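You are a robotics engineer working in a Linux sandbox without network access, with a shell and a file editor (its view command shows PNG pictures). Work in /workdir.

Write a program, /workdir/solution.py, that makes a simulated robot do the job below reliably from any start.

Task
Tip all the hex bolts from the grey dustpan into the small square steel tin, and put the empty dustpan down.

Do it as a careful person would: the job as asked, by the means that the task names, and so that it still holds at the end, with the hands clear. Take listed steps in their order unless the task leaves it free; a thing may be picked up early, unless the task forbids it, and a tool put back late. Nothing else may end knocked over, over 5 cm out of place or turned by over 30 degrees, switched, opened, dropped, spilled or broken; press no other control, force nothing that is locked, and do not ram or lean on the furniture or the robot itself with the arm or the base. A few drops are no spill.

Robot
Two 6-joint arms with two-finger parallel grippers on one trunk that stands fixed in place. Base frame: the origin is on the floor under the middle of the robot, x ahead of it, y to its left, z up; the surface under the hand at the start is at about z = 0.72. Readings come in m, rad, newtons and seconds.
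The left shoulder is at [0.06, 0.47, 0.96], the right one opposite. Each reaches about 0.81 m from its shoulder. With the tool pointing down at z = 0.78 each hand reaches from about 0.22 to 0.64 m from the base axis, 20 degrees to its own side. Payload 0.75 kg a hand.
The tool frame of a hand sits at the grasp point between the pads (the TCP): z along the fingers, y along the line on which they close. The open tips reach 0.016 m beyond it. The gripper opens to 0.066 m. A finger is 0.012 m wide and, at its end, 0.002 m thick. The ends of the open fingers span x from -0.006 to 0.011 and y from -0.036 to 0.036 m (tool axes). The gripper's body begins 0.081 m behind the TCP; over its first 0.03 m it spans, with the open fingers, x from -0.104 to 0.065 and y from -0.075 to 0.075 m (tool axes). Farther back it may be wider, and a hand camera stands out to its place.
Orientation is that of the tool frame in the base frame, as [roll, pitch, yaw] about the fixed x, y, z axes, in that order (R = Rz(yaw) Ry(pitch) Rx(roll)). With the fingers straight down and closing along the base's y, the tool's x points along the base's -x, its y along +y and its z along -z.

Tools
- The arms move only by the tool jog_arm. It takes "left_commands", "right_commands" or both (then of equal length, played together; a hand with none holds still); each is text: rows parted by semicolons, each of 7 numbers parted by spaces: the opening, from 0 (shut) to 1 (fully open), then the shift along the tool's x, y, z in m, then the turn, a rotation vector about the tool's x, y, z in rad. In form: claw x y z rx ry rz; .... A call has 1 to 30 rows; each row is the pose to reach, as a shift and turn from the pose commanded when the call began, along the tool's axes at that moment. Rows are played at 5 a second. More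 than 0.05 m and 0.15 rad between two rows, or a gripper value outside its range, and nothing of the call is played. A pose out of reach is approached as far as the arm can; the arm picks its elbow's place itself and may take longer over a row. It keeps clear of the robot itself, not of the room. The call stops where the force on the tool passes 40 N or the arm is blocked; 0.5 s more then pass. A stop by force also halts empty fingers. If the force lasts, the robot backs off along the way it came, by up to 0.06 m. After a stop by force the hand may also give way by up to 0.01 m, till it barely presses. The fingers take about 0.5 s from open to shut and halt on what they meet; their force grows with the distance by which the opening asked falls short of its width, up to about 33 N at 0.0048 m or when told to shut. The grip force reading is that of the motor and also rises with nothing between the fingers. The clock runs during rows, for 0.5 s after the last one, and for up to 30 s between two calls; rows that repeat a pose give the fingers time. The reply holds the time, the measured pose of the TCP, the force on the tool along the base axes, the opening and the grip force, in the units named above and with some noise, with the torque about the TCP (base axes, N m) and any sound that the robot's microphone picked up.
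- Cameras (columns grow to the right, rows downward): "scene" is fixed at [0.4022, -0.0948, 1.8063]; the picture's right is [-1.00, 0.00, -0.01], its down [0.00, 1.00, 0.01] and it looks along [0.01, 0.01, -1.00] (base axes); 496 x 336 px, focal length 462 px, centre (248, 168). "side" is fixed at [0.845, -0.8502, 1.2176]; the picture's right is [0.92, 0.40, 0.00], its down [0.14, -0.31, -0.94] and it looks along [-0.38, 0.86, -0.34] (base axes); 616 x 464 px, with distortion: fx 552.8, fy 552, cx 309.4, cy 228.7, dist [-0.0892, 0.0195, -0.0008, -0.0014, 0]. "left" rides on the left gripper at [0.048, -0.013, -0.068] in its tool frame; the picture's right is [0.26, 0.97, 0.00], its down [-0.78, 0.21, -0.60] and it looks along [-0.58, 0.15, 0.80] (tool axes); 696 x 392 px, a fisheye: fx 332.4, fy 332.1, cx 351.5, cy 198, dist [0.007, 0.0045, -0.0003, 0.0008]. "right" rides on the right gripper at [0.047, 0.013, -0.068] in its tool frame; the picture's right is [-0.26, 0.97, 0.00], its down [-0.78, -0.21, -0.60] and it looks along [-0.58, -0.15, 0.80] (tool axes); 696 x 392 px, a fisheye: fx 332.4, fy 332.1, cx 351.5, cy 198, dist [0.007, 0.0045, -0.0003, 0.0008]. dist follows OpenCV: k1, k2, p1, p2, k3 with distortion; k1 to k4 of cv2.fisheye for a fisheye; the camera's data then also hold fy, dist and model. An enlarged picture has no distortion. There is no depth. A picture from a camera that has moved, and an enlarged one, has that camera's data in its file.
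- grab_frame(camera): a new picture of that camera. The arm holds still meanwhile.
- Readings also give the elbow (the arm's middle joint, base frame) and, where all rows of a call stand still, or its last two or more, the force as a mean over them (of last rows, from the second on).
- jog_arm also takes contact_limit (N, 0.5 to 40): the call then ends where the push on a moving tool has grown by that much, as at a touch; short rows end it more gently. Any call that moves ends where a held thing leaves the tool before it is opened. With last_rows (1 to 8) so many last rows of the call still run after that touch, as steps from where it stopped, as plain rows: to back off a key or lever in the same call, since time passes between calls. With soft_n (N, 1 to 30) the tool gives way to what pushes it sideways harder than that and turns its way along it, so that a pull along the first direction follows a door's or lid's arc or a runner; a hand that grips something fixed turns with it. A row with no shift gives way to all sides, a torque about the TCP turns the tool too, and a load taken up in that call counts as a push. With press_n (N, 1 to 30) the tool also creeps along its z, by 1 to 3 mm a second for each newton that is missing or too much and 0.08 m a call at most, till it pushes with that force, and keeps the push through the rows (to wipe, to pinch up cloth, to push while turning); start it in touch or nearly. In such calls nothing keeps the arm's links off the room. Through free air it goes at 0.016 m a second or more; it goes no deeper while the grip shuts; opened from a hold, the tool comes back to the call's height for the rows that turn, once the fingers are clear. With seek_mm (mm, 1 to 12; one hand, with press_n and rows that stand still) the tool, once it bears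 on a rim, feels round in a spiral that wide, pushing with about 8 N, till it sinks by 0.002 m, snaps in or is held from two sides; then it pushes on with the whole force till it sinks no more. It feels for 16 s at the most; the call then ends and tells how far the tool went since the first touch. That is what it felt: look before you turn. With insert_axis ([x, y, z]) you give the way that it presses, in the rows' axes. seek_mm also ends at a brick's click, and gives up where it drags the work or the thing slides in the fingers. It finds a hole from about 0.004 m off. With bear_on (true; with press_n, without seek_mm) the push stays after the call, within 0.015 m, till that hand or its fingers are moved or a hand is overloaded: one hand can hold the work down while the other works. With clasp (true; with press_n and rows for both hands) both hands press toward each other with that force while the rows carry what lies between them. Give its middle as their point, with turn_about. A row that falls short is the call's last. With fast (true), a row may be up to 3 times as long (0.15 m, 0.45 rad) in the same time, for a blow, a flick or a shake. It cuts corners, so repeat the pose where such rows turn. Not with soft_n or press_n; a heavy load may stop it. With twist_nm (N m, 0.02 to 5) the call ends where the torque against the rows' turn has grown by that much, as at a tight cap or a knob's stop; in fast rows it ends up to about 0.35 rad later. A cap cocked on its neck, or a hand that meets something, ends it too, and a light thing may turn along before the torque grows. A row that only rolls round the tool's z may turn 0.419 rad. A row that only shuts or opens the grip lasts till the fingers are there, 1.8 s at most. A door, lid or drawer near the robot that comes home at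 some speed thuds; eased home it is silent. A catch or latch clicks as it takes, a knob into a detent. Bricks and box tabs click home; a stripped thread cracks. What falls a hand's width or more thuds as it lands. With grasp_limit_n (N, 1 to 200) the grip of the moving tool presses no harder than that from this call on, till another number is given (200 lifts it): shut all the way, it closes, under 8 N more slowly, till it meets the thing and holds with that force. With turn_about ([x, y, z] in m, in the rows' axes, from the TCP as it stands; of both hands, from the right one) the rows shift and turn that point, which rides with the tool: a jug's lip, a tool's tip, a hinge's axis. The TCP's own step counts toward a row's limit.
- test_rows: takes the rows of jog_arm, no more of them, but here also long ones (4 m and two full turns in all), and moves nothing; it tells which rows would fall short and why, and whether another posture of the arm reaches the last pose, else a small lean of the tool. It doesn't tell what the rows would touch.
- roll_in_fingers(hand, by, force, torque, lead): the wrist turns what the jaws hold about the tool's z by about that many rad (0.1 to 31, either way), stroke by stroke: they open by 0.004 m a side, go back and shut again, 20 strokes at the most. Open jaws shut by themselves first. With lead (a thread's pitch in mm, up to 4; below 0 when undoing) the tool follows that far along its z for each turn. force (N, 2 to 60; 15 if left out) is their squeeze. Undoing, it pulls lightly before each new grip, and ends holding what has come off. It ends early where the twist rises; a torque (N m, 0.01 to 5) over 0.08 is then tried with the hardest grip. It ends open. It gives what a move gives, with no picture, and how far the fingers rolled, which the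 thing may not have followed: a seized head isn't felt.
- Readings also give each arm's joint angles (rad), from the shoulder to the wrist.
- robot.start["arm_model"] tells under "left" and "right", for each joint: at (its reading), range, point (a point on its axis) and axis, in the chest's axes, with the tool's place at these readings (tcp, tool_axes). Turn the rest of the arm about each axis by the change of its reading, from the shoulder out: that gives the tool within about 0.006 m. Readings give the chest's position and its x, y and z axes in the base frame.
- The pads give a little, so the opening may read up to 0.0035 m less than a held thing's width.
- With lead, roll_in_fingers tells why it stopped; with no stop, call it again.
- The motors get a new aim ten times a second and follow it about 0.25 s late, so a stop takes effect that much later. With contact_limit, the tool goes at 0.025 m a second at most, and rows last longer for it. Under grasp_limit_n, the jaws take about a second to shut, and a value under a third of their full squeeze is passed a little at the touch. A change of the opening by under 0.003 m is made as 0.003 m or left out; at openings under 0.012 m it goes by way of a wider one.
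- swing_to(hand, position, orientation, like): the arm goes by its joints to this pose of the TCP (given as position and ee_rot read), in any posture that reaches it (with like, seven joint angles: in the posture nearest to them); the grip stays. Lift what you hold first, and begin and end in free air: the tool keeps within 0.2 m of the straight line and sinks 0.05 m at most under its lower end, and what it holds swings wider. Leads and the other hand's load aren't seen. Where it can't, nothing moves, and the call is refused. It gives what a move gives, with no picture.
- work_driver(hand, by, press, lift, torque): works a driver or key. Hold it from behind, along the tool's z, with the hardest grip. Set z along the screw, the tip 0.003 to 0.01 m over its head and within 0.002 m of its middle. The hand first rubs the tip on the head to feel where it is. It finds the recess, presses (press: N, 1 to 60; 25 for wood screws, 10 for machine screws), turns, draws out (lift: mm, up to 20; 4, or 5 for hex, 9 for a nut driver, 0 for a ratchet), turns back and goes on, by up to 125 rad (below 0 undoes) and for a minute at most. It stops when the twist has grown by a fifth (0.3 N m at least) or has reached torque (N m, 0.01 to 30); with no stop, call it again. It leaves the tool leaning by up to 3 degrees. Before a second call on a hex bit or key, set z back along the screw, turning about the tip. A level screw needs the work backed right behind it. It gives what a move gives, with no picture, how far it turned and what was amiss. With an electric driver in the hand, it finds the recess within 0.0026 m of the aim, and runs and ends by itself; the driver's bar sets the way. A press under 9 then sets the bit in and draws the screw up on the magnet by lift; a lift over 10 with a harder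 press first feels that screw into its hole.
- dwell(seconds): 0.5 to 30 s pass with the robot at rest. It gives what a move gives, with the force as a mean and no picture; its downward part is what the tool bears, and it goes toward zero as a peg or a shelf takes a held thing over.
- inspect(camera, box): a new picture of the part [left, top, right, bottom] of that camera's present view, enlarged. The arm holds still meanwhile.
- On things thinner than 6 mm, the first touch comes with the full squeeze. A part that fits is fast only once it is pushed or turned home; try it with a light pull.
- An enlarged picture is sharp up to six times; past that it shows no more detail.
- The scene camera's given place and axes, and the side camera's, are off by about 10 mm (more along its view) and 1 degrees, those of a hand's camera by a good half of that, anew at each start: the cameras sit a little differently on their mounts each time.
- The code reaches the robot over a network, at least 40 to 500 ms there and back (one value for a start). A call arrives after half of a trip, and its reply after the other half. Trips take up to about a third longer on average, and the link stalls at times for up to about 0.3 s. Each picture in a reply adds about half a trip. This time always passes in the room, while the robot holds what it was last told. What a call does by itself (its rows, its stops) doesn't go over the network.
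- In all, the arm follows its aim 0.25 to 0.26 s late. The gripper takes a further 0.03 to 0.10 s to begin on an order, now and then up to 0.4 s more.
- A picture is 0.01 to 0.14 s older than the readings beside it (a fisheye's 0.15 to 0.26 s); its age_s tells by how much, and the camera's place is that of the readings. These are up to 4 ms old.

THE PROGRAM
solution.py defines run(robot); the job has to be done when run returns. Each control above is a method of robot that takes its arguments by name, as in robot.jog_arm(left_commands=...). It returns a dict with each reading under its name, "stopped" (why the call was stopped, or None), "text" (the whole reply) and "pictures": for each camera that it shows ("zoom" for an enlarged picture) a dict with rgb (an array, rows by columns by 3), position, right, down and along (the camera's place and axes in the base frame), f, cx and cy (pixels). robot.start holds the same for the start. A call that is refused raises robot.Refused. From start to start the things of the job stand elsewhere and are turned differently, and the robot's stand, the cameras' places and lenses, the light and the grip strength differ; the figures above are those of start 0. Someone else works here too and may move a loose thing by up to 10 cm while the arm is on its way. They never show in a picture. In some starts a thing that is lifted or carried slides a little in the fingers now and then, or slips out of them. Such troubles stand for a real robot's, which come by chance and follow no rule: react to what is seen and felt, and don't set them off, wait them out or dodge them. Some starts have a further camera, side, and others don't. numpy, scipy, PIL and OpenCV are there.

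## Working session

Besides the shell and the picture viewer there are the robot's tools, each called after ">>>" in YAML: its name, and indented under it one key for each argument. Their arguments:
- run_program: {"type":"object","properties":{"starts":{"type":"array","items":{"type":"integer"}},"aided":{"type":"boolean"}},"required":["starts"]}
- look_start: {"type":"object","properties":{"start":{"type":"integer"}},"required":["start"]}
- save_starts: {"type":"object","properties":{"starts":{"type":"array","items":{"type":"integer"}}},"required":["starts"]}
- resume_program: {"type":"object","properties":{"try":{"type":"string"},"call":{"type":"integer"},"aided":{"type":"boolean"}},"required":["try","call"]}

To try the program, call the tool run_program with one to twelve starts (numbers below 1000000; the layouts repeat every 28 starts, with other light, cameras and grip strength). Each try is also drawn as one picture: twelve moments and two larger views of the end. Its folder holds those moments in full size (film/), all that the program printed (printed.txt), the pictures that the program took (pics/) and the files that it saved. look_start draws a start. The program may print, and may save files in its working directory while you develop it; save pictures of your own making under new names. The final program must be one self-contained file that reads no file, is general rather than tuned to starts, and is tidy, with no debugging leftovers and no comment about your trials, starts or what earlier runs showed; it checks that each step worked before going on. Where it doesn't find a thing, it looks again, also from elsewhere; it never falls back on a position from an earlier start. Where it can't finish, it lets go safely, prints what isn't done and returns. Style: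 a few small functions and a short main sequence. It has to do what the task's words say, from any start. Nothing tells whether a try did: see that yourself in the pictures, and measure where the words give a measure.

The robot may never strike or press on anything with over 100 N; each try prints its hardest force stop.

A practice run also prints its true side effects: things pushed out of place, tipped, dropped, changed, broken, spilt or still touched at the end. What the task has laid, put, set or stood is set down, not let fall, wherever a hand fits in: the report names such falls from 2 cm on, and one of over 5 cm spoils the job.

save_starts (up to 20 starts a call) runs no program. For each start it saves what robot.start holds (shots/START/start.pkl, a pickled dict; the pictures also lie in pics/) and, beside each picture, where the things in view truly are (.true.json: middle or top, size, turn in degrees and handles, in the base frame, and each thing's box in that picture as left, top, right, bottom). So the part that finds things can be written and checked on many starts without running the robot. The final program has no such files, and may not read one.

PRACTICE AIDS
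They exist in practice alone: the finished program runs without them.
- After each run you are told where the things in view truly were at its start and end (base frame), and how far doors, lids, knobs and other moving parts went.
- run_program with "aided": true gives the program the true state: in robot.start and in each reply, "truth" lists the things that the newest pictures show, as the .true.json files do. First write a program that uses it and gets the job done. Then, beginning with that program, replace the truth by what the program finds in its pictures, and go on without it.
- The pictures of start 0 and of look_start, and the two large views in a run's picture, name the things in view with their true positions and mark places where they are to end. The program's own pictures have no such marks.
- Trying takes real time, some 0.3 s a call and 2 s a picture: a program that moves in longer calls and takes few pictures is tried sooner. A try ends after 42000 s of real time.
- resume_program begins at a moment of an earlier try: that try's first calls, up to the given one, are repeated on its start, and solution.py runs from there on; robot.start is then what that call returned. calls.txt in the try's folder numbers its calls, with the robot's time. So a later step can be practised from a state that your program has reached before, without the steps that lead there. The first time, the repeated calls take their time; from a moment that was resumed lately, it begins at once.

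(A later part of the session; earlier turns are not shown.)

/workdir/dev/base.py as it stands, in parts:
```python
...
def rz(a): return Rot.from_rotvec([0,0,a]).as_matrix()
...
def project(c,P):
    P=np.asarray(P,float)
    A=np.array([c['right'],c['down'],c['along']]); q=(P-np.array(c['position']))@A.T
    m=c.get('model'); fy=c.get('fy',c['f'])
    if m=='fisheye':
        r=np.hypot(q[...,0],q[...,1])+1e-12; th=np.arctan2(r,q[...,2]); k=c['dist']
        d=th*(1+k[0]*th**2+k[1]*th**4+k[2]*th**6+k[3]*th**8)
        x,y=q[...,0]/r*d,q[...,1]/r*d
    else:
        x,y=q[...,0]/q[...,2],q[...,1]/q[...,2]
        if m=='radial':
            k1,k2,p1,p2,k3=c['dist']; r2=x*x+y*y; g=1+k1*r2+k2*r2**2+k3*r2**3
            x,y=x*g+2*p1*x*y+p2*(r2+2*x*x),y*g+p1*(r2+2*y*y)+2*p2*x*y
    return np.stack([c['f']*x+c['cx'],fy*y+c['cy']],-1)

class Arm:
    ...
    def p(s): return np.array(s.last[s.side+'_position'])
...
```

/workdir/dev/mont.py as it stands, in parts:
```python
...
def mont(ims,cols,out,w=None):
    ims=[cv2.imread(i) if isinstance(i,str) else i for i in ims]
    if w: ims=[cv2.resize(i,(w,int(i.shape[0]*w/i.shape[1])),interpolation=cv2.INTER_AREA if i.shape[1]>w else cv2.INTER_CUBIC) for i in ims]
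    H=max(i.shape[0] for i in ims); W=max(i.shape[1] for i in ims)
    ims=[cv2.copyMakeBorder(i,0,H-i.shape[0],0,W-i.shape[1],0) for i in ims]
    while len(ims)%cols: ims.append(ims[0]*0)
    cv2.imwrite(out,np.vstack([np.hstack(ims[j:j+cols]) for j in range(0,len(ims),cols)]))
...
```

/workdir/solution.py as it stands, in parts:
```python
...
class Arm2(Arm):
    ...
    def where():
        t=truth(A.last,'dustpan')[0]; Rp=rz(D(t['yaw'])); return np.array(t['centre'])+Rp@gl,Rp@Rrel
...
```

```bash
cd /workdir; cat > dev/shape.py <<'EOF'
from base import *
import json,glob
from scipy.optimize import minimize
def load(f):
    c=json.load(open(f[:-4]+'.json')); c['rgb']=cv2.imread(f)[:,:,::-1].copy(); return c
def fields(c,s):
    g=np.log(cv2.GaussianBlur(c['rgb'].astype(np.float32).mean(2),(0,0),0.7)+15)
    z=cv2.Sobel(g,-1,1,0)/8+1j*cv2.Sobel(g,-1,0,1)/8; z/=np.sqrt(abs(z)**2+0.04**2)
    return cv2.GaussianBlur(np.dstack([z.real,z.imag,(z*z).real,(z*z).imag]).astype(np.float32),(0,0),s)
from scipy.ndimage import map_coordinates
def sc(c,F,segs,x,c0):
    R=Rot.from_rotvec(x[3:]).as_matrix(); P=[];Q=[]
    for a,b,n in segs:
        t=np.linspace(.05,.95,n)[:,None]; P.append(a+(b-a)*t); Q.append(a+(b-a)*(t+.01))
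    P=np.vstack(P);Q=np.vstack(Q)
    f=lambda P:project(c,c0+x[:3]+(P@rz(np.pi).T)@R.T)
    u=f(P); d=f(Q)-u; d=d[:,0]+1j*d[:,1]; n=1j*d/abs(d)
    z2=map_coordinates(F[...,2],[u[:,1]-.5,u[:,0]-.5],order=1)+1j*map_coordinates(F[...,3],[u[:,1]-.5,u[:,0]-.5],order=1)
    return (z2*np.conj(n*n)).real.mean()
P0=dict(rear=.1265,lw=.12,lz=.004,bu=-.0485,bz=.048,bw=.121,pu=-.005,pz=.063,pw=.121,fu=.16,fz=.006,fw=.119,bbu=-.046,bbw=.118,bfw=.119)
def segs(p):
    A=np.array; S=[(A([.1715,-p['lw'],0]),A([.1715,p['lw'],0]),24),(A([p['rear'],-p['lw'],p['lz']]),A([p['rear'],p['lw'],p['lz']]),24),
      (A([p['bu'],-p['bw'],p['bz']]),A([p['bu'],p['bw'],p['bz']]),24),(A([p['bbu'],-p['bbw'],.002]),A([p['bbu'],p['bbw'],.002]),24)]
    for s in (1,-1):
        b,k,f=A([p['bu'],s*p['bw'],p['bz']]),A([p['pu'],s*p['pw'],p['pz']]),A([p['fu'],s*p['fw'],p['fz']])
        bb=A([p['bbu'],s*p['bbw'],.002])
        S+=[(b,k,8),(k,f,20),(bb,A([.12,s*p['bfw'],.002]),16),(b,bb,6),(A([.1715,s*p['lw'],0]),A([p['rear'],s*p['lw'],p['lz']]),6)]
    return S
if __name__=='__main__':
    files=[(f'../runs/003_start6/pics/{n}.png',(.498,-.25)) for n in ('002_zoom','003_zoom','010_zoom','000_right')]
    files+=[(f'../runs/004_start6/pics/003_right.png',(.498,-.25))]
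    for i in (0,1,2,4,7,13):
        t=[t for t in json.load(open(f'../shots/{i}/pics/000_scene.true.json'))['things'] if t['name']=='dustpan'][0]
        files+=[(f'../shots/{i}/pics/000_side.png',t['centre'][:2])]
    V=[]; p=dict(P0); rng=np.random.default_rng(0)
    for f,c0 in files:
        c=load(f); c0=np.r_[c0,.72]; F=fields(c,4); F2=fields(c,2); S=segs(p)
        X=rng.normal(size=(1500,6))*[.02,.02,.01,.02,.02,.04]; s=np.array([sc(c,F,S,x,c0) for x in X]); best=None
        for x in X[np.argsort(-s)[:4]]:
            for G in (F,F2): x=minimize(lambda y:-sc(c,G,S,y*.01,c0),x*100,method='BFGS',options=dict(maxiter=40)).x*.01
            v=sc(c,F2,S,x,c0)
            if best is None or v>best[0]: best=(v,x)
        V.append([c,c0,best[1]]); print(f,round(best[0],2),best[1].round(3))
    for sg in (2,1.5,1.5,1.2,1.2):
        Fs=[fields(v[0],sg) for v in V]; K=list(p)
        r=minimize(lambda y:-sum(sc(v[0],F,segs(dict(zip(K,y*.01))),v[2],v[1]) for v,F in zip(V,Fs)),[p[k]*100 for k in K],method='BFGS',options=dict(maxiter=15)); p=dict(zip(K,r.x*.01))
        for v,F in zip(V,Fs): v[2]=minimize(lambda y:-sc(v[0],F,segs(p),y*.01,v[1]),v[2]*100,method='BFGS',options=dict(maxiter=30)).x*.01
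        print(round(r.fun,3),{k:round(float(x),4) for k,x in p.items()})
    ims=[]
    for c,c0,x in V[:6]:
        im=c['rgb'][:,:,::-1].copy(); R=Rot.from_rotvec(x[3:]).as_matrix()
        for a,b,n in segs(p):
            for u in project(c,c0+x[:3]+((a+(b-a)*np.linspace(0,1,n)[:,None])@rz(np.pi).T)@R.T): cv2.circle(im,(int(u[0]),int(u[1])),1,(0,0,255),-1)
        ims.append(im)
    from mont import mont; mont([i[:470] if i.shape[0]<600 else i[130:500] for i in ims],2,'m.png')
EOF
cd dev; time python3 shape.py
```

```text
../runs/003_start6/pics/002_zoom.png 0.58 [-0.01   0.007 -0.016 -0.028 -0.046 -0.014]
../runs/003_start6/pics/003_zoom.png 0.39 [-0.008 -0.006 -0.003 -0.018  0.012 -0.002]
../runs/003_start6/pics/010_zoom.png 0.24 [ 0.017  0.002  0.005  0.034 -0.001 -0.018]
../runs/003_start6/pics/000_right.png 0.49 [-0.006  0.003 -0.012  0.009 -0.01  -0.014]
../runs/004_start6/pics/003_right.png 0.3 [-0.008  0.014 -0.006 -0.005  0.002  0.002]
../shots/0/pics/000_side.png 0.44 [-0.017 -0.002 -0.002 -0.001  0.009  0.005]
../shots/1/pics/000_side.png 0.43 [-0.01   0.009 -0.003 -0.001  0.006 -0.013]
../shots/2/pics/000_side.png 0.38 [-0.006 -0.027 -0.002 -0.023  0.013  0.02 ]
../shots/4/pics/000_side.png 0.48 [ 0.003  0.    -0.009  0.017  0.015  0.003]
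../shots/7/pics/000_side.png 0.37 [-0.007  0.005 -0.008 -0.027 -0.011 -0.01 ]
../shots/13/pics/000_side.png 0.42 [-0.007 -0.016 -0.006  0.023 -0.009 -0.011]
-4.865 {'rear': 0.1255, 'lw': 0.1214, 'lz': 0.0068, 'bu': -0.048, 'bz': 0.0492, 'bw': 0.1197, 'pu': -0.006, 'pz': 0.0549, 'pw': 0.1207, 'fu': 0.1592, 'fz': 0.0074, 'fw': 0.1205, 'bbu': -0.0471, 'bbw': 0.1177, 'bfw': 0.1206}
-5.656 {'rear': 0.1249, 'lw': 0.1219, 'lz': 0.0069, 'bu': -0.0479, 'bz': 0.0501, 'bw': 0.12, 'pu': -0.0054, 'pz': 0.0536, 'pw': 0.1205, 'fu': 0.1596, 'fz': 0.0064, 'fw': 0.1206, 'bbu': -0.0472, 'bbw': 0.1177, 'bfw': 0.12}
-5.712 {'rear': 0.1249, 'lw': 0.1218, 'lz': 0.0068, 'bu': -0.0481, 'bz': 0.0499, 'bw': 0.12, 'pu': -0.0054, 'pz': 0.0534, 'pw': 0.1207, 'fu': 0.1595, 'fz': 0.0063, 'fw': 0.1207, 'bbu': -0.0474, 'bbw': 0.1178, 'bfw': 0.1201}
-6.15 {'rear': 0.1247, 'lw': 0.1219, 'lz': 0.0064, 'bu': -0.0481, 'bz': 0.05, 'bw': 0.1201, 'pu': -0.0052, 'pz': 0.0532, 'pw': 0.1209, 'fu': 0.1594, 'fz': 0.006, 'fw': 0.1207, 'bbu': -0.0473, 'bbw': 0.1178, 'bfw': 0.1201}
-6.185 {'rear': 0.1246, 'lw': 0.1226, 'lz': 0.0067, 'bu': -0.0479, 'bz': 0.0501, 'bw': 0.1202, 'pu': -0.0044, 'pz': 0.0532, 'pw': 0.1209, 'fu': 0.1588, 'fz': 0.0059, 'fw': 0.1209, 'bbu': -0.0471, 'bbw': 0.1184, 'bfw': 0.1197}
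real	0m48.587s
user	0m47.514s
sys	0m0.212s
```

View /workdir/dev/m.png

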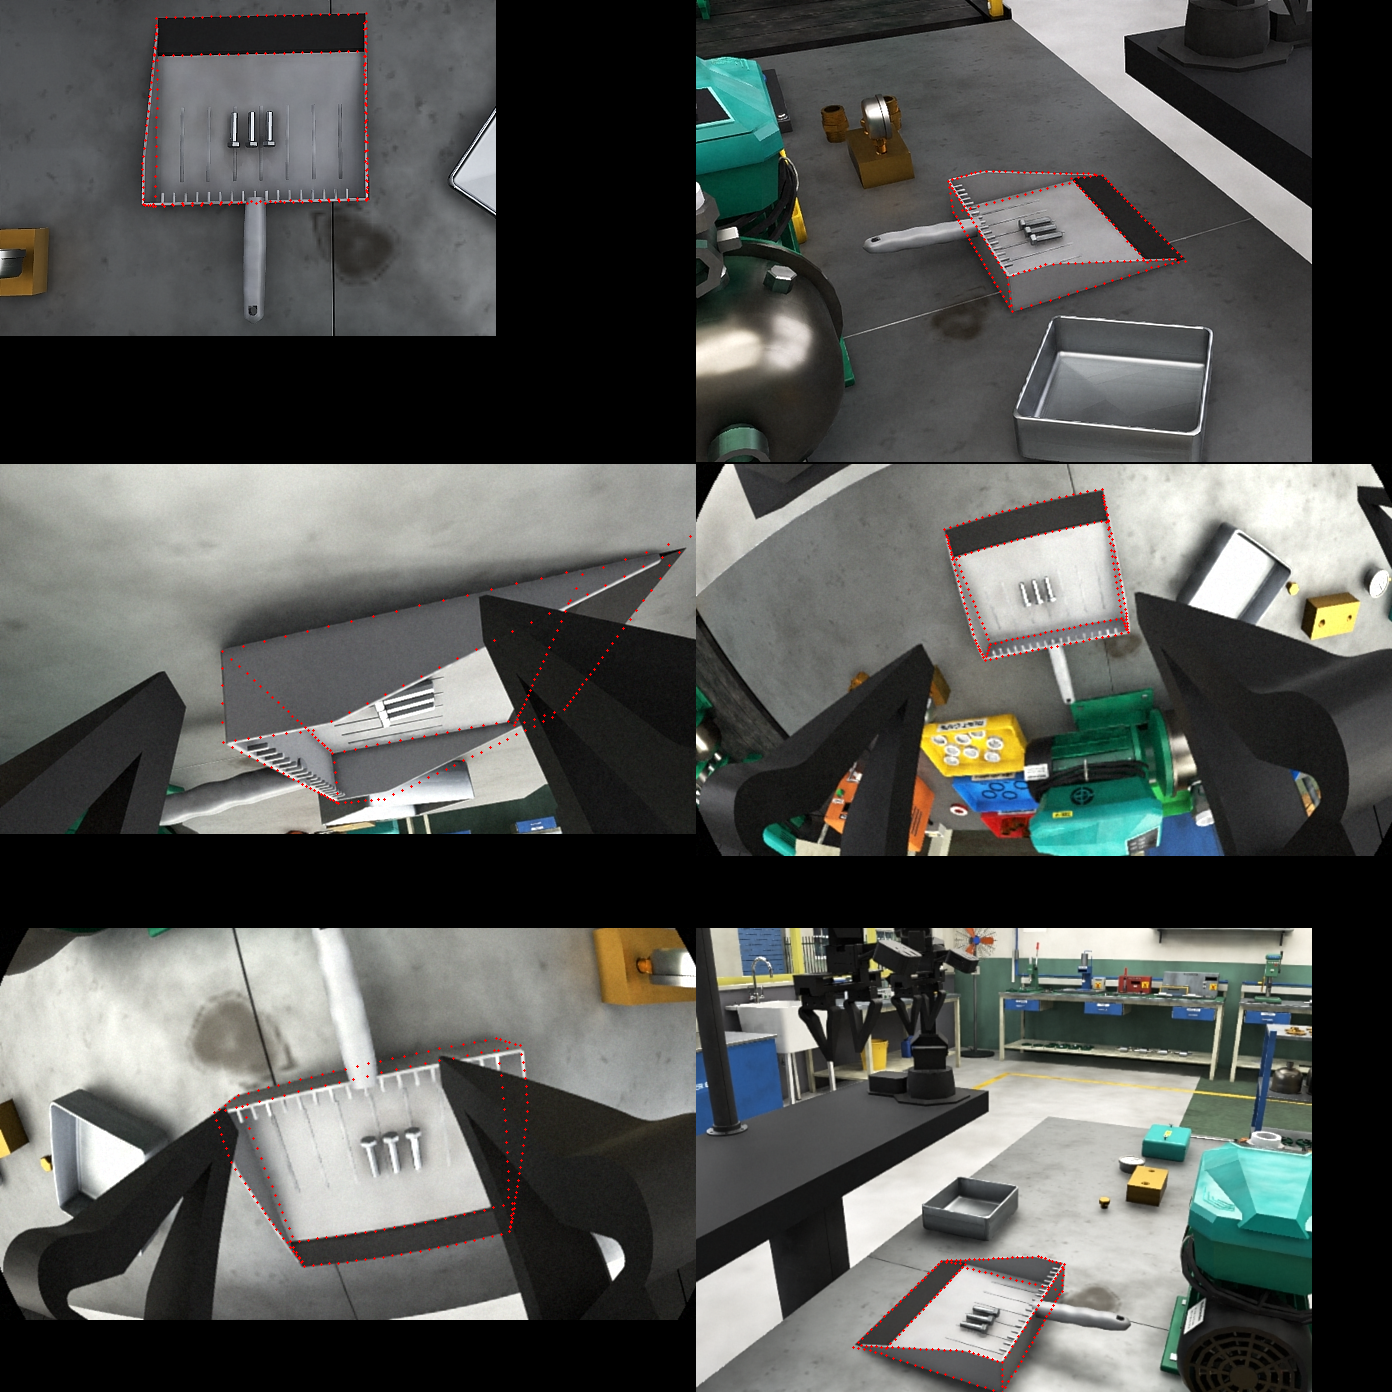

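```bash
cd /workdir; cat > dev/p1_vision.py <<'EOF'
"""Tip the bolts from the dustpan into the tin, then put the dustpan down."""
import cv2
import numpy as np
from numpy import radians as rad
from scipy.optimize import minimize
from scipy.spatial.transform import Rotation

BENCH = 0.72
UP = np.array([0.0, 0.0, 1.0])


# ---------------------------------------------------------------- poses (4 x 4)

def frame(position=(0, 0, 0), rotation=np.eye(3)):
    pose = np.zeros(np.shape(rotation)[:-2] + (4, 4))
    pose[..., :3, :3], pose[..., :3, 3], pose[..., 3, 3] = rotation, position, 1
    return pose


def turn(axes, *angles):
    return Rotation.from_euler(axes, angles).as_matrix()


def place(pose, points):
    return np.asarray(points) @ np.swapaxes(pose[..., :3, :3], -1, -2) + pose[..., None, :3, 3]


def varied(pose, changes):
    """The pose after each change: a shift and a rotation vector, along the base axes."""
    return frame(pose[:3, 3] + changes[..., :3], Rotation.from_rotvec(changes[..., 3:]).as_matrix() @ pose[:3, :3])


def heading(vector):
    return np.arctan2(vector[1], vector[0])


def level(angle):
    return np.array([np.cos(angle), np.sin(angle), 0.0])


# ---------------------------------------------------------------- shapes

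def wire_frame(edges, spacing):
    """Points along edges (from, to, weight, dark side), mirrored in y. Dark side: +1 left, -1 right, 0 any."""
    rows = []
    for a, b, weight, dark in edges:
        a, b = np.array(a, float), np.array(b, float)
        length = np.linalg.norm(b - a)
        count = max(1, round(length / spacing))
        for share in (np.arange(count) + 0.5) / count:
            point, step = a + (b - a) * share, (b - a) * 0.002 / length
            for side in (1, -1):
                flip = np.array([1, side, 1])
                rows.append([*(point * flip), *((point + step) * flip), weight, dark * side])
    return np.array(rows)


# The pan's axes: x toward the lip, z up from its underside. Its handle points along -x.
PAN = wire_frame([
    ((0.1715, 0, 0.001), (0.1715, 0.121, 0.001), 1.5, 1),       # rubber lip
    ((0.125, 0, 0.006), (0.125, 0.119, 0.006), 2, -1),
    ((0.159, 0.121, 0.006), (-0.005, 0.121, 0.054), 1, 0),      # tops of the walls
    ((-0.005, 0.121, 0.054), (-0.048, 0.120, 0.050), 1, 0),
    ((-0.048, 0.120, 0.050), (-0.048, 0.012, 0.050), 1, 0),
    ((0.120, 0.119, 0.002), (-0.047, 0.118, 0.002), 0.6, 0),    # feet of the walls
    ((-0.047, 0.118, 0.002), (-0.047, 0, 0.002), 0.6, 0),
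    ((-0.047, 0.118, 0.002), (-0.048, 0.120, 0.050), 0.6, 0),
    ((-0.055, 0.011, 0.045), (-0.160, 0.011, 0.054), 0.8, 0),   # handle
], 0.014)
TIN = wire_frame([
    ((0.0785, 0, 0.049), (0.0785, 0.058, 0.049), 1, 0),         # rim
    ((0.068, 0.0685, 0.049), (-0.068, 0.0685, 0.049), 1, 0),
    ((-0.0785, 0.058, 0.049), (-0.0785, 0, 0.049), 1, 0),
    ((0.0785, 0.061, 0.049), (0.071, 0.0685, 0.049), 1, 0),
    ((-0.0785, 0.061, 0.049), (-0.071, 0.0685, 0.049), 1, 0),
    ((0.076, 0, 0.002), (0.076, 0.056, 0.002), 0.5, 0),         # feet of the walls
    ((0.066, 0.066, 0.002), (-0.066, 0.066, 0.002), 0.5, 0),
    ((-0.076, 0.056, 0.002), (-0.076, 0, 0.002), 0.5, 0),
], 0.012)


# ---------------------------------------------------------------- seeing

class View:
    """One picture, with its edges ready to be matched to a wire frame."""

    def __init__(self, picture):
        self.camera = picture
        self.eye = np.array(picture["position"], float)
        self.axes = np.array([picture["right"], picture["down"], picture["along"]], float)
        self.grey = np.log(cv2.GaussianBlur(picture["rgb"].astype(np.float32).mean(2), (0, 0), 0.7) + 15)
        slope = (cv2.Sobel(self.grey, -1, 1, 0) + 1j * cv2.Sobel(self.grey, -1, 0, 1)) / 8
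        slope /= np.hypot(abs(slope), 0.03)
        self.edges = np.dstack([slope.real, slope.imag, (slope ** 2).real, (slope ** 2).imag]).astype(np.float32)
        self.blurred = {}

    def pixels(self, points):
        """Where points show, as column + 1j * row."""
        c, q = self.camera, ((points - self.eye) @ self.axes.T).astype(np.float32)
        across, depth = q[..., 0] + 1j * q[..., 1], np.maximum(q[..., 2], 1e-3)
        if c.get("model") == "fisheye":
            angle = np.arctan2(abs(across), depth)
            spot = across / (abs(across) + 1e-9) * angle * (1 + c["dist"][0] * angle ** 2 + c["dist"][1] * angle ** 4)
        else:
            k, spot = c.get("dist", (0, 0)), across / depth
            spot = spot * (1 + k[0] * abs(spot) ** 2 + k[1] * abs(spot) ** 4)
        return c["f"] * spot + c["cx"] - 0.5 + 1j * (c["cy"] - 0.5)

    def sample(self, image, pixels):
        return cv2.remap(image, pixels.real.astype(np.float32), pixels.imag.astype(np.float32), cv2.INTER_LINEAR)

    def match(self, shape, poses, blur):
        """How well the shape's edges lie on the picture's at each pose: about 0 by chance, 1 at best."""
        if blur not in self.blurred:
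            self.blurred[blur] = cv2.GaussianBlur(self.edges, (0, 0), blur)
        at = self.pixels(place(poses, shape[:, :3]))
        normal = 1j * (self.pixels(place(poses, shape[:, 3:6])) - at)
        normal /= abs(normal) + 1e-9
        field, dark = self.sample(self.blurred[blur], at), shape[:, 7]
        sided = dark * (field[..., 0] * normal.real + field[..., 1] * normal.imag)
        plain = field[..., 2] * (normal ** 2).real + field[..., 3] * (normal ** 2).imag
        return np.where(dark, sided, plain) @ shape[:, 6] / shape[:, 6].sum()


def fit(view, shape, guess, spread, tries=None):
    """The best pose near the guess, and its match. Spread: the errors to expect in x, y, z and the three turns."""
    random, spread = np.random.default_rng(0), np.array(spread, float)
    reach = np.linalg.norm(guess[:3, 3] - view.eye) / view.camera["f"]
    unit = np.minimum(spread, reach * np.array([1, 1, 1, 8, 8, 8]))

    def merit(changes, blur, points=shape):
        parts = np.array_split(changes, len(changes) // 4000 + 1)
        match = np.concatenate([view.match(points, varied(guess, part), blur) for part in parts])
        return match - 0.004 / blur * ((changes / spread) ** 2).sum(1)

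    def slope(x, blur):
        values = merit((x + np.vstack([np.zeros(6), np.eye(6) * 0.3, np.eye(6) * -0.3])) * unit, blur)
        return -values[0], (values[7:] - values[1:7]) / 0.6

    best = random.normal(size=(30000, 6)) * spread if tries is None else tries
    best = best[np.argsort(-merit(best, 4, shape[::3]))[:150]]
    for blur, stride, keep in ((4, 4, 100), (3, 3, 60), (3, 2, 30), (2, 1.5, 8)):
        near = best[:, None] + random.normal(size=(len(best), 24, 6)) * unit * stride
        near[:, 0] = best
        values = merit(near.reshape(-1, 6), blur).reshape(len(best), -1)
        best = near[np.arange(len(best)), values.argmax(1)][np.argsort(-values.max(1))[:keep]]
    for blur in (2.5, 1.2):
        best = unit * [minimize(slope, x / unit, (blur,), "BFGS", True, options={"maxiter": 25}).x for x in best]
    pose = varied(guess, best[merit(best, 1.2).argmax()])
    return pose, view.match(shape, pose[None], 1.2)[0]


def search(view, shape):
    """The best pose anywhere on the bench in front of the robot, and its match."""
    grid = np.mgrid[-0.3:0.3:0.014, -0.5:0.5:0.014, 0:1, 0:1, 0:1, -np.pi:np.pi:rad(10)].reshape(6, -1).T
    pose, _ = fit(view, shape, frame((0.5, -0.1, BENCH)), (9, 9, 0.005, 0.01, 0.01, 99), grid)
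    return fit(view, shape, pose, (0.01, 0.01, 0.015, 0.03, 0.03, 0.05))
EOF
cat > dev/t_search.py <<'EOF'
from p1_vision import *
import pickle,json,glob,time,sys
from multiprocessing import Pool
cv2.setNumThreads(1)
def one(a):
    i,cam=a
    s=pickle.load(open(f'../shots/{i}/start.pkl','rb')); d={}
    if cam not in s['pictures']: return ''
    for f in glob.glob(f'../shots/{i}/pics/*.true.json'):
        for t in json.load(open(f))['things']: d[t['name']]=t
    v=View(s['pictures'][cam]); o=f'{i:3d} {cam}'
    for n,sh,per in (('dustpan',PAN,360),('drip tray',TIN,180)):
        t0=time.time(); p,m=search(v,sh); t=d[n]
        e=p[:3,3]-[*t['centre'][:2],.72]; y=(np.degrees(heading(p[:3,0]))-t['yaw']+per/2)%per-per/2
        o+=f' | {m:.2f} e{np.round(e*1000).astype(int)} yaw{y:5.1f} tilt{np.degrees(np.arccos(p[2,2])):4.1f} {time.time()-t0:.1f}s'+(' BAD' if np.hypot(*e[:2])>.05 or abs(y)>10 else '')
    return o
if __name__=='__main__':
    with Pool(2) as p:
        for o in p.imap(one,[(i,sys.argv[1]) for i in range(int(sys.argv[2]))]): print(o)
EOF
cd dev; export OMP_NUM_THREADS=1 OPENBLAS_NUM_THREADS=1; time python3 t_search.py scene 40
```

```text
  0 scene | 0.52 e[  1 -11  -6] yaw  0.5 tilt 0.7 1.5s | 0.86 e[ -1 -12 -26] yaw  1.0 tilt 0.2 1.0s
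  1 scene | 0.62 e[  1 -12 -16] yaw  0.1 tilt 1.3 1.5s | 0.77 e[  4 -11 -18] yaw -0.6 tilt 1.2 1.0s
  2 scene | 0.72 e[ 7 -9 -5] yaw -0.8 tilt 1.5 1.5s | 0.83 e[ 12  -8 -17] yaw -0.2 tilt 0.1 1.0s
  3 scene | 0.65 e[  7   5 -28] yaw  0.4 tilt 1.5 1.4s | 0.75 e[  8  -1 -18] yaw  0.3 tilt 1.2 0.9s
  4 scene | 0.73 e[ 10   6 -14] yaw -1.2 tilt 1.9 1.4s | 0.85 e[ 15   5 -17] yaw -0.6 tilt 0.8 0.9s
  5 scene | 0.67 e[ 7 -6 -6] yaw  0.3 tilt 0.3 1.4s | 0.76 e[ 6 -3 -4] yaw -0.1 tilt 1.7 1.0s
  6 scene | 0.73 e[-10   6 -24] yaw -0.6 tilt 1.0 1.4s | 0.82 e[ -5   5 -30] yaw -0.3 tilt 0.6 1.1s
  7 scene | 0.66 e[ 8  7 -6] yaw  0.1 tilt 1.1 1.3s | 0.78 e[ 9  7 -9] yaw  0.7 tilt 0.5 1.0s
  8 scene | 0.75 e[-12  13   0] yaw  0.0 tilt 0.6 1.5s | 0.82 e[-13  17  -9] yaw -1.2 tilt 1.1 1.0s
  9 scene | 0.74 e[ 3 -8  7] yaw  0.3 tilt 1.0 1.4s | 0.69 e[ 0 -6  0] yaw  0.8 tilt 0.6 1.0s
 10 scene | 0.62 e[-20  -2 -17] yaw -0.1 tilt 1.3 1.4s | 0.57 e[-21  -7 -21] yaw  1.7 tilt 0.9 1.1s
 11 scene | 0.57 e[12  4 25] yaw  0.5 tilt 2.8 1.4s | 0.87 e[10 10 -3] yaw  0.0 tilt 1.2 1.1s
 12 scene | 0.77 e[ -7 -10  -2] yaw  0.6 tilt 0.7 1.4s | 0.78 e[ -9 -13  -2] yaw  1.6 tilt 0.6 1.0s
 13 scene | 0.70 e[ -8  -7 -18] yaw -0.1 tilt 1.0 1.5s | 0.80 e[ -6  -6 -16] yaw  0.2 tilt 1.0 1.1s
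 14 scene | 0.67 e[-18  -3 -10] yaw -0.4 tilt 0.2 1.4s | 0.74 e[-13   0  -8] yaw -1.9 tilt 0.5 1.1s
 15 scene | 0.71 e[24  8 -6] yaw  0.4 tilt 1.2 1.5s | 0.74 e[25  9 -1] yaw  1.6 tilt 0.5 1.1s
 16 scene | 0.73 e[ 1  8 12] yaw  0.1 tilt 1.0 1.4s | 0.81 e[2 7 5] yaw  0.4 tilt 0.1 1.0s
 17 scene | 0.70 e[  8  15 -22] yaw  0.7 tilt 2.0 1.4s | 0.78 e[  8   8 -15] yaw  0.2 tilt 0.2 1.0s
 18 scene | 0.74 e[-1 -4  0] yaw -0.5 tilt 1.1 1.5s | 0.74 e[ 3 -6 -9] yaw -0.7 tilt 0.8 1.0s
 19 scene | 0.67 e[-16  15 -15] yaw  1.6 tilt 0.5 1.4s | 0.59 e[-23   7 -14] yaw  1.6 tilt 1.2 1.1s
 20 scene | 0.74 e[ 2  1 -8] yaw -0.5 tilt 1.4 1.5s | 0.67 e[  6   0 -20] yaw -0.1 tilt 0.6 1.0s
 21 scene | 0.65 e[ -5   5 -19] yaw -0.3 tilt 1.5 1.5s | 0.68 e[ -2   7 -29] yaw  0.1 tilt 0.4 1.0s
 22 scene | 0.60 e[27 29 -7] yaw -0.4 tilt 2.8 1.3s | 0.45 e[ 31  31 -26] yaw  1.2 tilt 1.1 0.9s
 23 scene | 0.69 e[-19  21 -22] yaw -0.2 tilt 0.7 1.3s | 0.79 e[-14  23  -8] yaw  1.2 tilt 0.5 1.0s
 24 scene | 0.68 e[-18   6  -7] yaw  1.2 tilt 0.9 1.4s | 0.80 e[-21   4  -6] yaw  1.5 tilt 1.5 1.0s
 25 scene | 0.70 e[-21  29  -9] yaw  1.1 tilt 1.1 1.5s | 0.81 e[-23  27  -2] yaw  1.5 tilt 1.3 1.0s
 26 scene | 0.73 e[-1 -7 -3] yaw -0.2 tilt 0.6 1.4s | 0.83 e[  0  -4 -20] yaw  0.5 tilt 1.2 1.0s
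 27 scene | 0.63 e[  1  -4 -20] yaw  0.1 tilt 0.8 1.5s | 0.82 e[  4  -3 -16] yaw -0.1 tilt 0.5 1.1s
 28 scene | 0.70 e[  6  -4 -11] yaw -0.3 tilt 1.3 1.3s | 0.73 e[  7  -4 -16] yaw  0.6 tilt 0.8 1.0s
 29 scene | 0.74 e[-11  12   6] yaw -0.0 tilt 0.8 1.3s | 0.84 e[-9 14  5] yaw  1.3 tilt 1.5 1.0s
 30 scene | 0.60 e[ 7 29 -6] yaw  0.7 tilt 3.3 1.3s | 0.80 e[ 5 28 -8] yaw  0.6 tilt 2.5 0.9s
 31 scene | 0.68 e[-6 -6 12] yaw  0.1 tilt 2.0 1.4s | 0.78 e[-6 -5 -6] yaw -0.4 tilt 0.9 1.0s
 32 scene | 0.71 e[13  3 -8] yaw -0.1 tilt 0.7 1.4s | 0.84 e[ 15   4 -10] yaw  0.1 tilt 0.9 1.0s
 33 scene | 0.72 e[-15  -4  -1] yaw -0.0 tilt 1.3 1.4s | 0.70 e[-15  -6 -14] yaw  0.3 tilt 1.9 1.0s
 34 scene | 0.70 e[ 13 -14   0] yaw  0.5 tilt 2.5 1.3s | 0.79 e[ 11 -15  -9] yaw  1.4 tilt 1.3 1.0s
 35 scene | 0.57 e[ 0 12  6] yaw -0.3 tilt 1.5 1.5s | 0.70 e[ 5 19  4] yaw -0.4 tilt 0.8 0.9s
 36 scene | 0.73 e[  8   3 -10] yaw -0.4 tilt 2.5 1.3s | 0.81 e[  9   1 -19] yaw -0.6 tilt 1.0 0.9s
 37 scene | 0.73 e[15 -5 -8] yaw -0.1 tilt 1.4 1.3s | 0.73 e[ 16  -5 -13] yaw  0.9 tilt 1.8 1.0s
 38 scene | 0.73 e[  7 -25  12] yaw -0.6 tilt 2.7 1.4s | 0.59 e[ 12 -21   2] yaw  0.5 tilt 0.9 1.0s
 39 scene | 0.71 e[-10   1   6] yaw  0.4 tilt 0.2 1.4s | 0.83 e[-12   0  -2] yaw -0.1 tilt 2.2 0.9s
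real	0m49.524s
user	1m34.843s
sys	0m2.023s
```

```bash
cd /workdir; ls -la . dev runs; cat dev/p1_vision.py
```

```text
.:
total 36
drwxr-xr-x  7 agent agent 4096 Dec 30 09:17 .
drwxr-xr-x 22 root  root  4096 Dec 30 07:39 ..
drwxr-xr-x  2 agent agent 4096 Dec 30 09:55 dev
drwxr-xr-x  2 agent agent 4096 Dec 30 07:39 pics
drwxr-xr-x 20 agent agent 4096 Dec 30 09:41 runs
drwxr-xr-x 42 agent agent 4096 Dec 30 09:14 shots
-rw-r--r--  1 agent agent 7618 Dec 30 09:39 solution.py
drwxr-xr-x  3 agent agent 4096 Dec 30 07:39 start0

dev:
total 11776
drwxr-xr-x 2 agent agent    4096 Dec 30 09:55 .
drwxr-xr-x 7 agent agent    4096 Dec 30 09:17 ..
-rw-r--r-- 1 agent agent    6424 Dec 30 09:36 base.py
-rw-r--r-- 1 agent agent     730 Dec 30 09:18 kin.py
-rw-r--r-- 1 agent agent 2392331 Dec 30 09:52 m.png
-rw-r--r-- 1 agent agent     648 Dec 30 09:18 mont.py
-rw-r--r-- 1 agent agent    7472 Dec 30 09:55 p1_vision.py
-rw-r--r-- 1 agent agent    1353 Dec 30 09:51 reach.py
-rw-r--r-- 1 agent agent 3195967 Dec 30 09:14 scenes0.png
-rw-r--r-- 1 agent agent 3242463 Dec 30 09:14 scenes1.png
-rw-r--r-- 1 agent agent 3171877 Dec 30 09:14 scenes2.png
-rw-r--r-- 1 agent agent    3642 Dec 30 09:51 shape.py
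-rw-r--r-- 1 agent agent     961 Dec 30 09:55 t_search.py

runs:
total 80
drwxr-xr-x 20 agent agent 4096 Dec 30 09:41 .
drwxr-xr-x  7 agent agent 4096 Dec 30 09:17 ..
drwxr-xr-x  4 agent agent 4096 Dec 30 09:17 003_start6
drwxr-xr-x  4 agent agent 4096 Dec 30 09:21 004_start6
drwxr-xr-x  4 agent agent 4096 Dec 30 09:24 005_start3
drwxr-xr-x  4 agent agent 4096 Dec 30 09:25 005_start6
drwxr-xr-x  4 agent agent 4096 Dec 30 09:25 005_start9
drwxr-xr-x  4 agent agent 4096 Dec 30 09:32 006_start3
drwxr-xr-x  4 agent agent 4096 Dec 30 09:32 006_start4
drwxr-xr-x  4 agent agent 4096 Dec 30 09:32 006_start6
drwxr-xr-x  4 agent agent 4096 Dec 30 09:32 006_start7
drwxr-xr-x  4 agent agent 4096 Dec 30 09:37 007_start3
drwxr-xr-x  4 agent agent 4096 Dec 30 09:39 007_start6
drwxr-xr-x  4 agent agent 4096 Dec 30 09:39 007_start7
drwxr-xr-x  4 agent agent 4096 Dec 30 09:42 008_start1
drwxr-xr-x  4 agent agent 4096 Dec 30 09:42 008_start2
drwxr-xr-x  4 agent agent 4096 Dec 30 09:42 008_start3
drwxr-xr-x  4 agent agent 4096 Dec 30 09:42 008_start5
drwxr-xr-x  4 agent agent 4096 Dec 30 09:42 008_start6
drwxr-xr-x  4 agent agent 4096 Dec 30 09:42 008_start9
"""Tip the bolts from the dustpan into the tin, then put the dustpan down."""
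import cv2
import numpy as np
from numpy import radians as rad
from scipy.optimize import minimize
from scipy.spatial.transform import Rotation

BENCH = 0.72
UP = np.array([0.0, 0.0, 1.0])


# ---------------------------------------------------------------- poses (4 x 4)

def frame(position=(0, 0, 0), rotation=np.eye(3)):
    pose = np.zeros(np.shape(rotation)[:-2] + (4, 4))
    pose[..., :3, :3], pose[..., :3, 3], pose[..., 3, 3] = rotation, position, 1
    return pose


def turn(axes, *angles):
    return Rotation.from_euler(axes, angles).as_matrix()


def place(pose, points):
    return np.asarray(points) @ np.swapaxes(pose[..., :3, :3], -1, -2) + pose[..., None, :3, 3]


def varied(pose, changes):
    """The pose after each change: a shift and a rotation vector, along the base axes."""
    return frame(pose[:3, 3] + changes[..., :3], Rotation.from_rotvec(changes[..., 3:]).as_matrix() @ pose[:3, :3])


def heading(vector):
    return np.arctan2(vector[1], vector[0])


def level(angle):
    return np.array([np.cos(angle), np.sin(angle), 0.0])


# ---------------------------------------------------------------- shapes

def wire_frame(edges, spacing):
    """Points along edges (from, to, weight, dark side), mirrored in y. Dark side: +1 left, -1 right, 0 any."""
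    rows = []
    for a, b, weight, dark in edges:
        a, b = np.array(a, float), np.array(b, float)
        length = np.linalg.norm(b - a)
        count = max(1, round(length / spacing))
        for share in (np.arange(count) + 0.5) / count:
            point, step = a + (b - a) * share, (b - a) * 0.002 / length
            for side in (1, -1):
                flip = np.array([1, side, 1])
                rows.append([*(point * flip), *((point + step) * flip), weight, dark * side])
    return np.array(rows)


# The pan's axes: x toward the lip, z up from its underside. Its handle points along -x.
PAN = wire_frame([
    ((0.1715, 0, 0.001), (0.1715, 0.121, 0.001), 1.5, 1),       # rubber lip
    ((0.125, 0, 0.006), (0.125, 0.119, 0.006), 2, -1),
    ((0.159, 0.121, 0.006), (-0.005, 0.121, 0.054), 1, 0),      # tops of the walls
    ((-0.005, 0.121, 0.054), (-0.048, 0.120, 0.050), 1, 0),
    ((-0.048, 0.120, 0.050), (-0.048, 0.012, 0.050), 1, 0),
    ((0.120, 0.119, 0.002), (-0.047, 0.118, 0.002), 0.6, 0),    # feet of the walls
    ((-0.047, 0.118, 0.002), (-0.047, 0, 0.002), 0.6, 0),
    ((-0.047, 0.118, 0.002), (-0.048, 0.120, 0.050), 0.6, 0),
    ((-0.055, 0.011, 0.045), (-0.160, 0.011, 0.054), 0.8, 0),   # handle
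], 0.014)
TIN = wire_frame([
    ((0.0785, 0, 0.049), (0.0785, 0.058, 0.049), 1, 0),         # rim
    ((0.068, 0.0685, 0.049), (-0.068, 0.0685, 0.049), 1, 0),
    ((-0.0785, 0.058, 0.049), (-0.0785, 0, 0.049), 1, 0),
    ((0.0785, 0.061, 0.049), (0.071, 0.0685, 0.049), 1, 0),
    ((-0.0785, 0.061, 0.049), (-0.071, 0.0685, 0.049), 1, 0),
    ((0.076, 0, 0.002), (0.076, 0.056, 0.002), 0.5, 0),         # feet of the walls
    ((0.066, 0.066, 0.002), (-0.066, 0.066, 0.002), 0.5, 0),
    ((-0.076, 0.056, 0.002), (-0.076, 0, 0.002), 0.5, 0),
], 0.012)


# ---------------------------------------------------------------- seeing

class View:
    """One picture, with its edges ready to be matched to a wire frame."""

    def __init__(self, picture):
        self.camera = picture
        self.eye = np.array(picture["position"], float)
        self.axes = np.array([picture["right"], picture["down"], picture["along"]], float)
        self.grey = np.log(cv2.GaussianBlur(picture["rgb"].astype(np.float32).mean(2), (0, 0), 0.7) + 15)
        slope = (cv2.Sobel(self.grey, -1, 1, 0) + 1j * cv2.Sobel(self.grey, -1, 0, 1)) / 8
        slope /= np.hypot(abs(slope), 0.03)
        self.edges = np.dstack([slope.real, slope.imag, (slope ** 2).real, (slope ** 2).imag]).astype(np.float32)
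        self.blurred = {}

    def pixels(self, points):
        """Where points show, as column + 1j * row."""
        c, q = self.camera, ((points - self.eye) @ self.axes.T).astype(np.float32)
        across, depth = q[..., 0] + 1j * q[..., 1], np.maximum(q[..., 2], 1e-3)
        if c.get("model") == "fisheye":
            angle = np.arctan2(abs(across), depth)
            spot = across / (abs(across) + 1e-9) * angle * (1 + c["dist"][0] * angle ** 2 + c["dist"][1] * angle ** 4)
        else:
            k, spot = c.get("dist", (0, 0)), across / depth
            spot = spot * (1 + k[0] * abs(spot) ** 2 + k[1] * abs(spot) ** 4)
        return c["f"] * spot + c["cx"] - 0.5 + 1j * (c["cy"] - 0.5)

    def sample(self, image, pixels):
        return cv2.remap(image, pixels.real.astype(np.float32), pixels.imag.astype(np.float32), cv2.INTER_LINEAR)

    def match(self, shape, poses, blur):
        """How well the shape's edges lie on the picture's at each pose: about 0 by chance, 1 at best."""
        if blur not in self.blurred:
            self.blurred[blur] = cv2.GaussianBlur(self.edges, (0, 0), blur)
        at = self.pixels(place(poses, shape[:, :3]))
        normal = 1j * (self.pixels(place(poses, shape[:, 3:6])) - at)
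        normal /= abs(normal) + 1e-9
        field, dark = self.sample(self.blurred[blur], at), shape[:, 7]
        sided = dark * (field[..., 0] * normal.real + field[..., 1] * normal.imag)
        plain = field[..., 2] * (normal ** 2).real + field[..., 3] * (normal ** 2).imag
        return np.where(dark, sided, plain) @ shape[:, 6] / shape[:, 6].sum()


def fit(view, shape, guess, spread, tries=None):
    """The best pose near the guess, and its match. Spread: the errors to expect in x, y, z and the three turns."""
    random, spread = np.random.default_rng(0), np.array(spread, float)
    reach = np.linalg.norm(guess[:3, 3] - view.eye) / view.camera["f"]
    unit = np.minimum(spread, reach * np.array([1, 1, 1, 8, 8, 8]))

    def merit(changes, blur, points=shape):
        parts = np.array_split(changes, len(changes) // 4000 + 1)
        match = np.concatenate([view.match(points, varied(guess, part), blur) for part in parts])
        return match - 0.004 / blur * ((changes / spread) ** 2).sum(1)

    def slope(x, blur):
        values = merit((x + np.vstack([np.zeros(6), np.eye(6) * 0.3, np.eye(6) * -0.3])) * unit, blur)
        return -values[0], (values[7:] - values[1:7]) / 0.6

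    best = random.normal(size=(30000, 6)) * spread if tries is None else tries
    best = best[np.argsort(-merit(best, 4, shape[::3]))[:150]]
    for blur, stride, keep in ((4, 4, 100), (3, 3, 60), (3, 2, 30), (2, 1.5, 8)):
        near = best[:, None] + random.normal(size=(len(best), 24, 6)) * unit * stride
        near[:, 0] = best
        values = merit(near.reshape(-1, 6), blur).reshape(len(best), -1)
        best = near[np.arange(len(best)), values.argmax(1)][np.argsort(-values.max(1))[:keep]]
    for blur in (2.5, 1.2):
        best = unit * [minimize(slope, x / unit, (blur,), "BFGS", True, options={"maxiter": 25}).x for x in best]
    pose = varied(guess, best[merit(best, 1.2).argmax()])
    return pose, view.match(shape, pose[None], 1.2)[0]


def search(view, shape):
    """The best pose anywhere on the bench in front of the robot, and its match."""
    grid = np.mgrid[-0.3:0.3:0.014, -0.5:0.5:0.014, 0:1, 0:1, 0:1, -np.pi:np.pi:rad(10)].reshape(6, -1).T
    pose, _ = fit(view, shape, frame((0.5, -0.1, BENCH)), (9, 9, 0.005, 0.01, 0.01, 99), grid)
    return fit(view, shape, pose, (0.01, 0.01, 0.015, 0.03, 0.03, 0.05))
```

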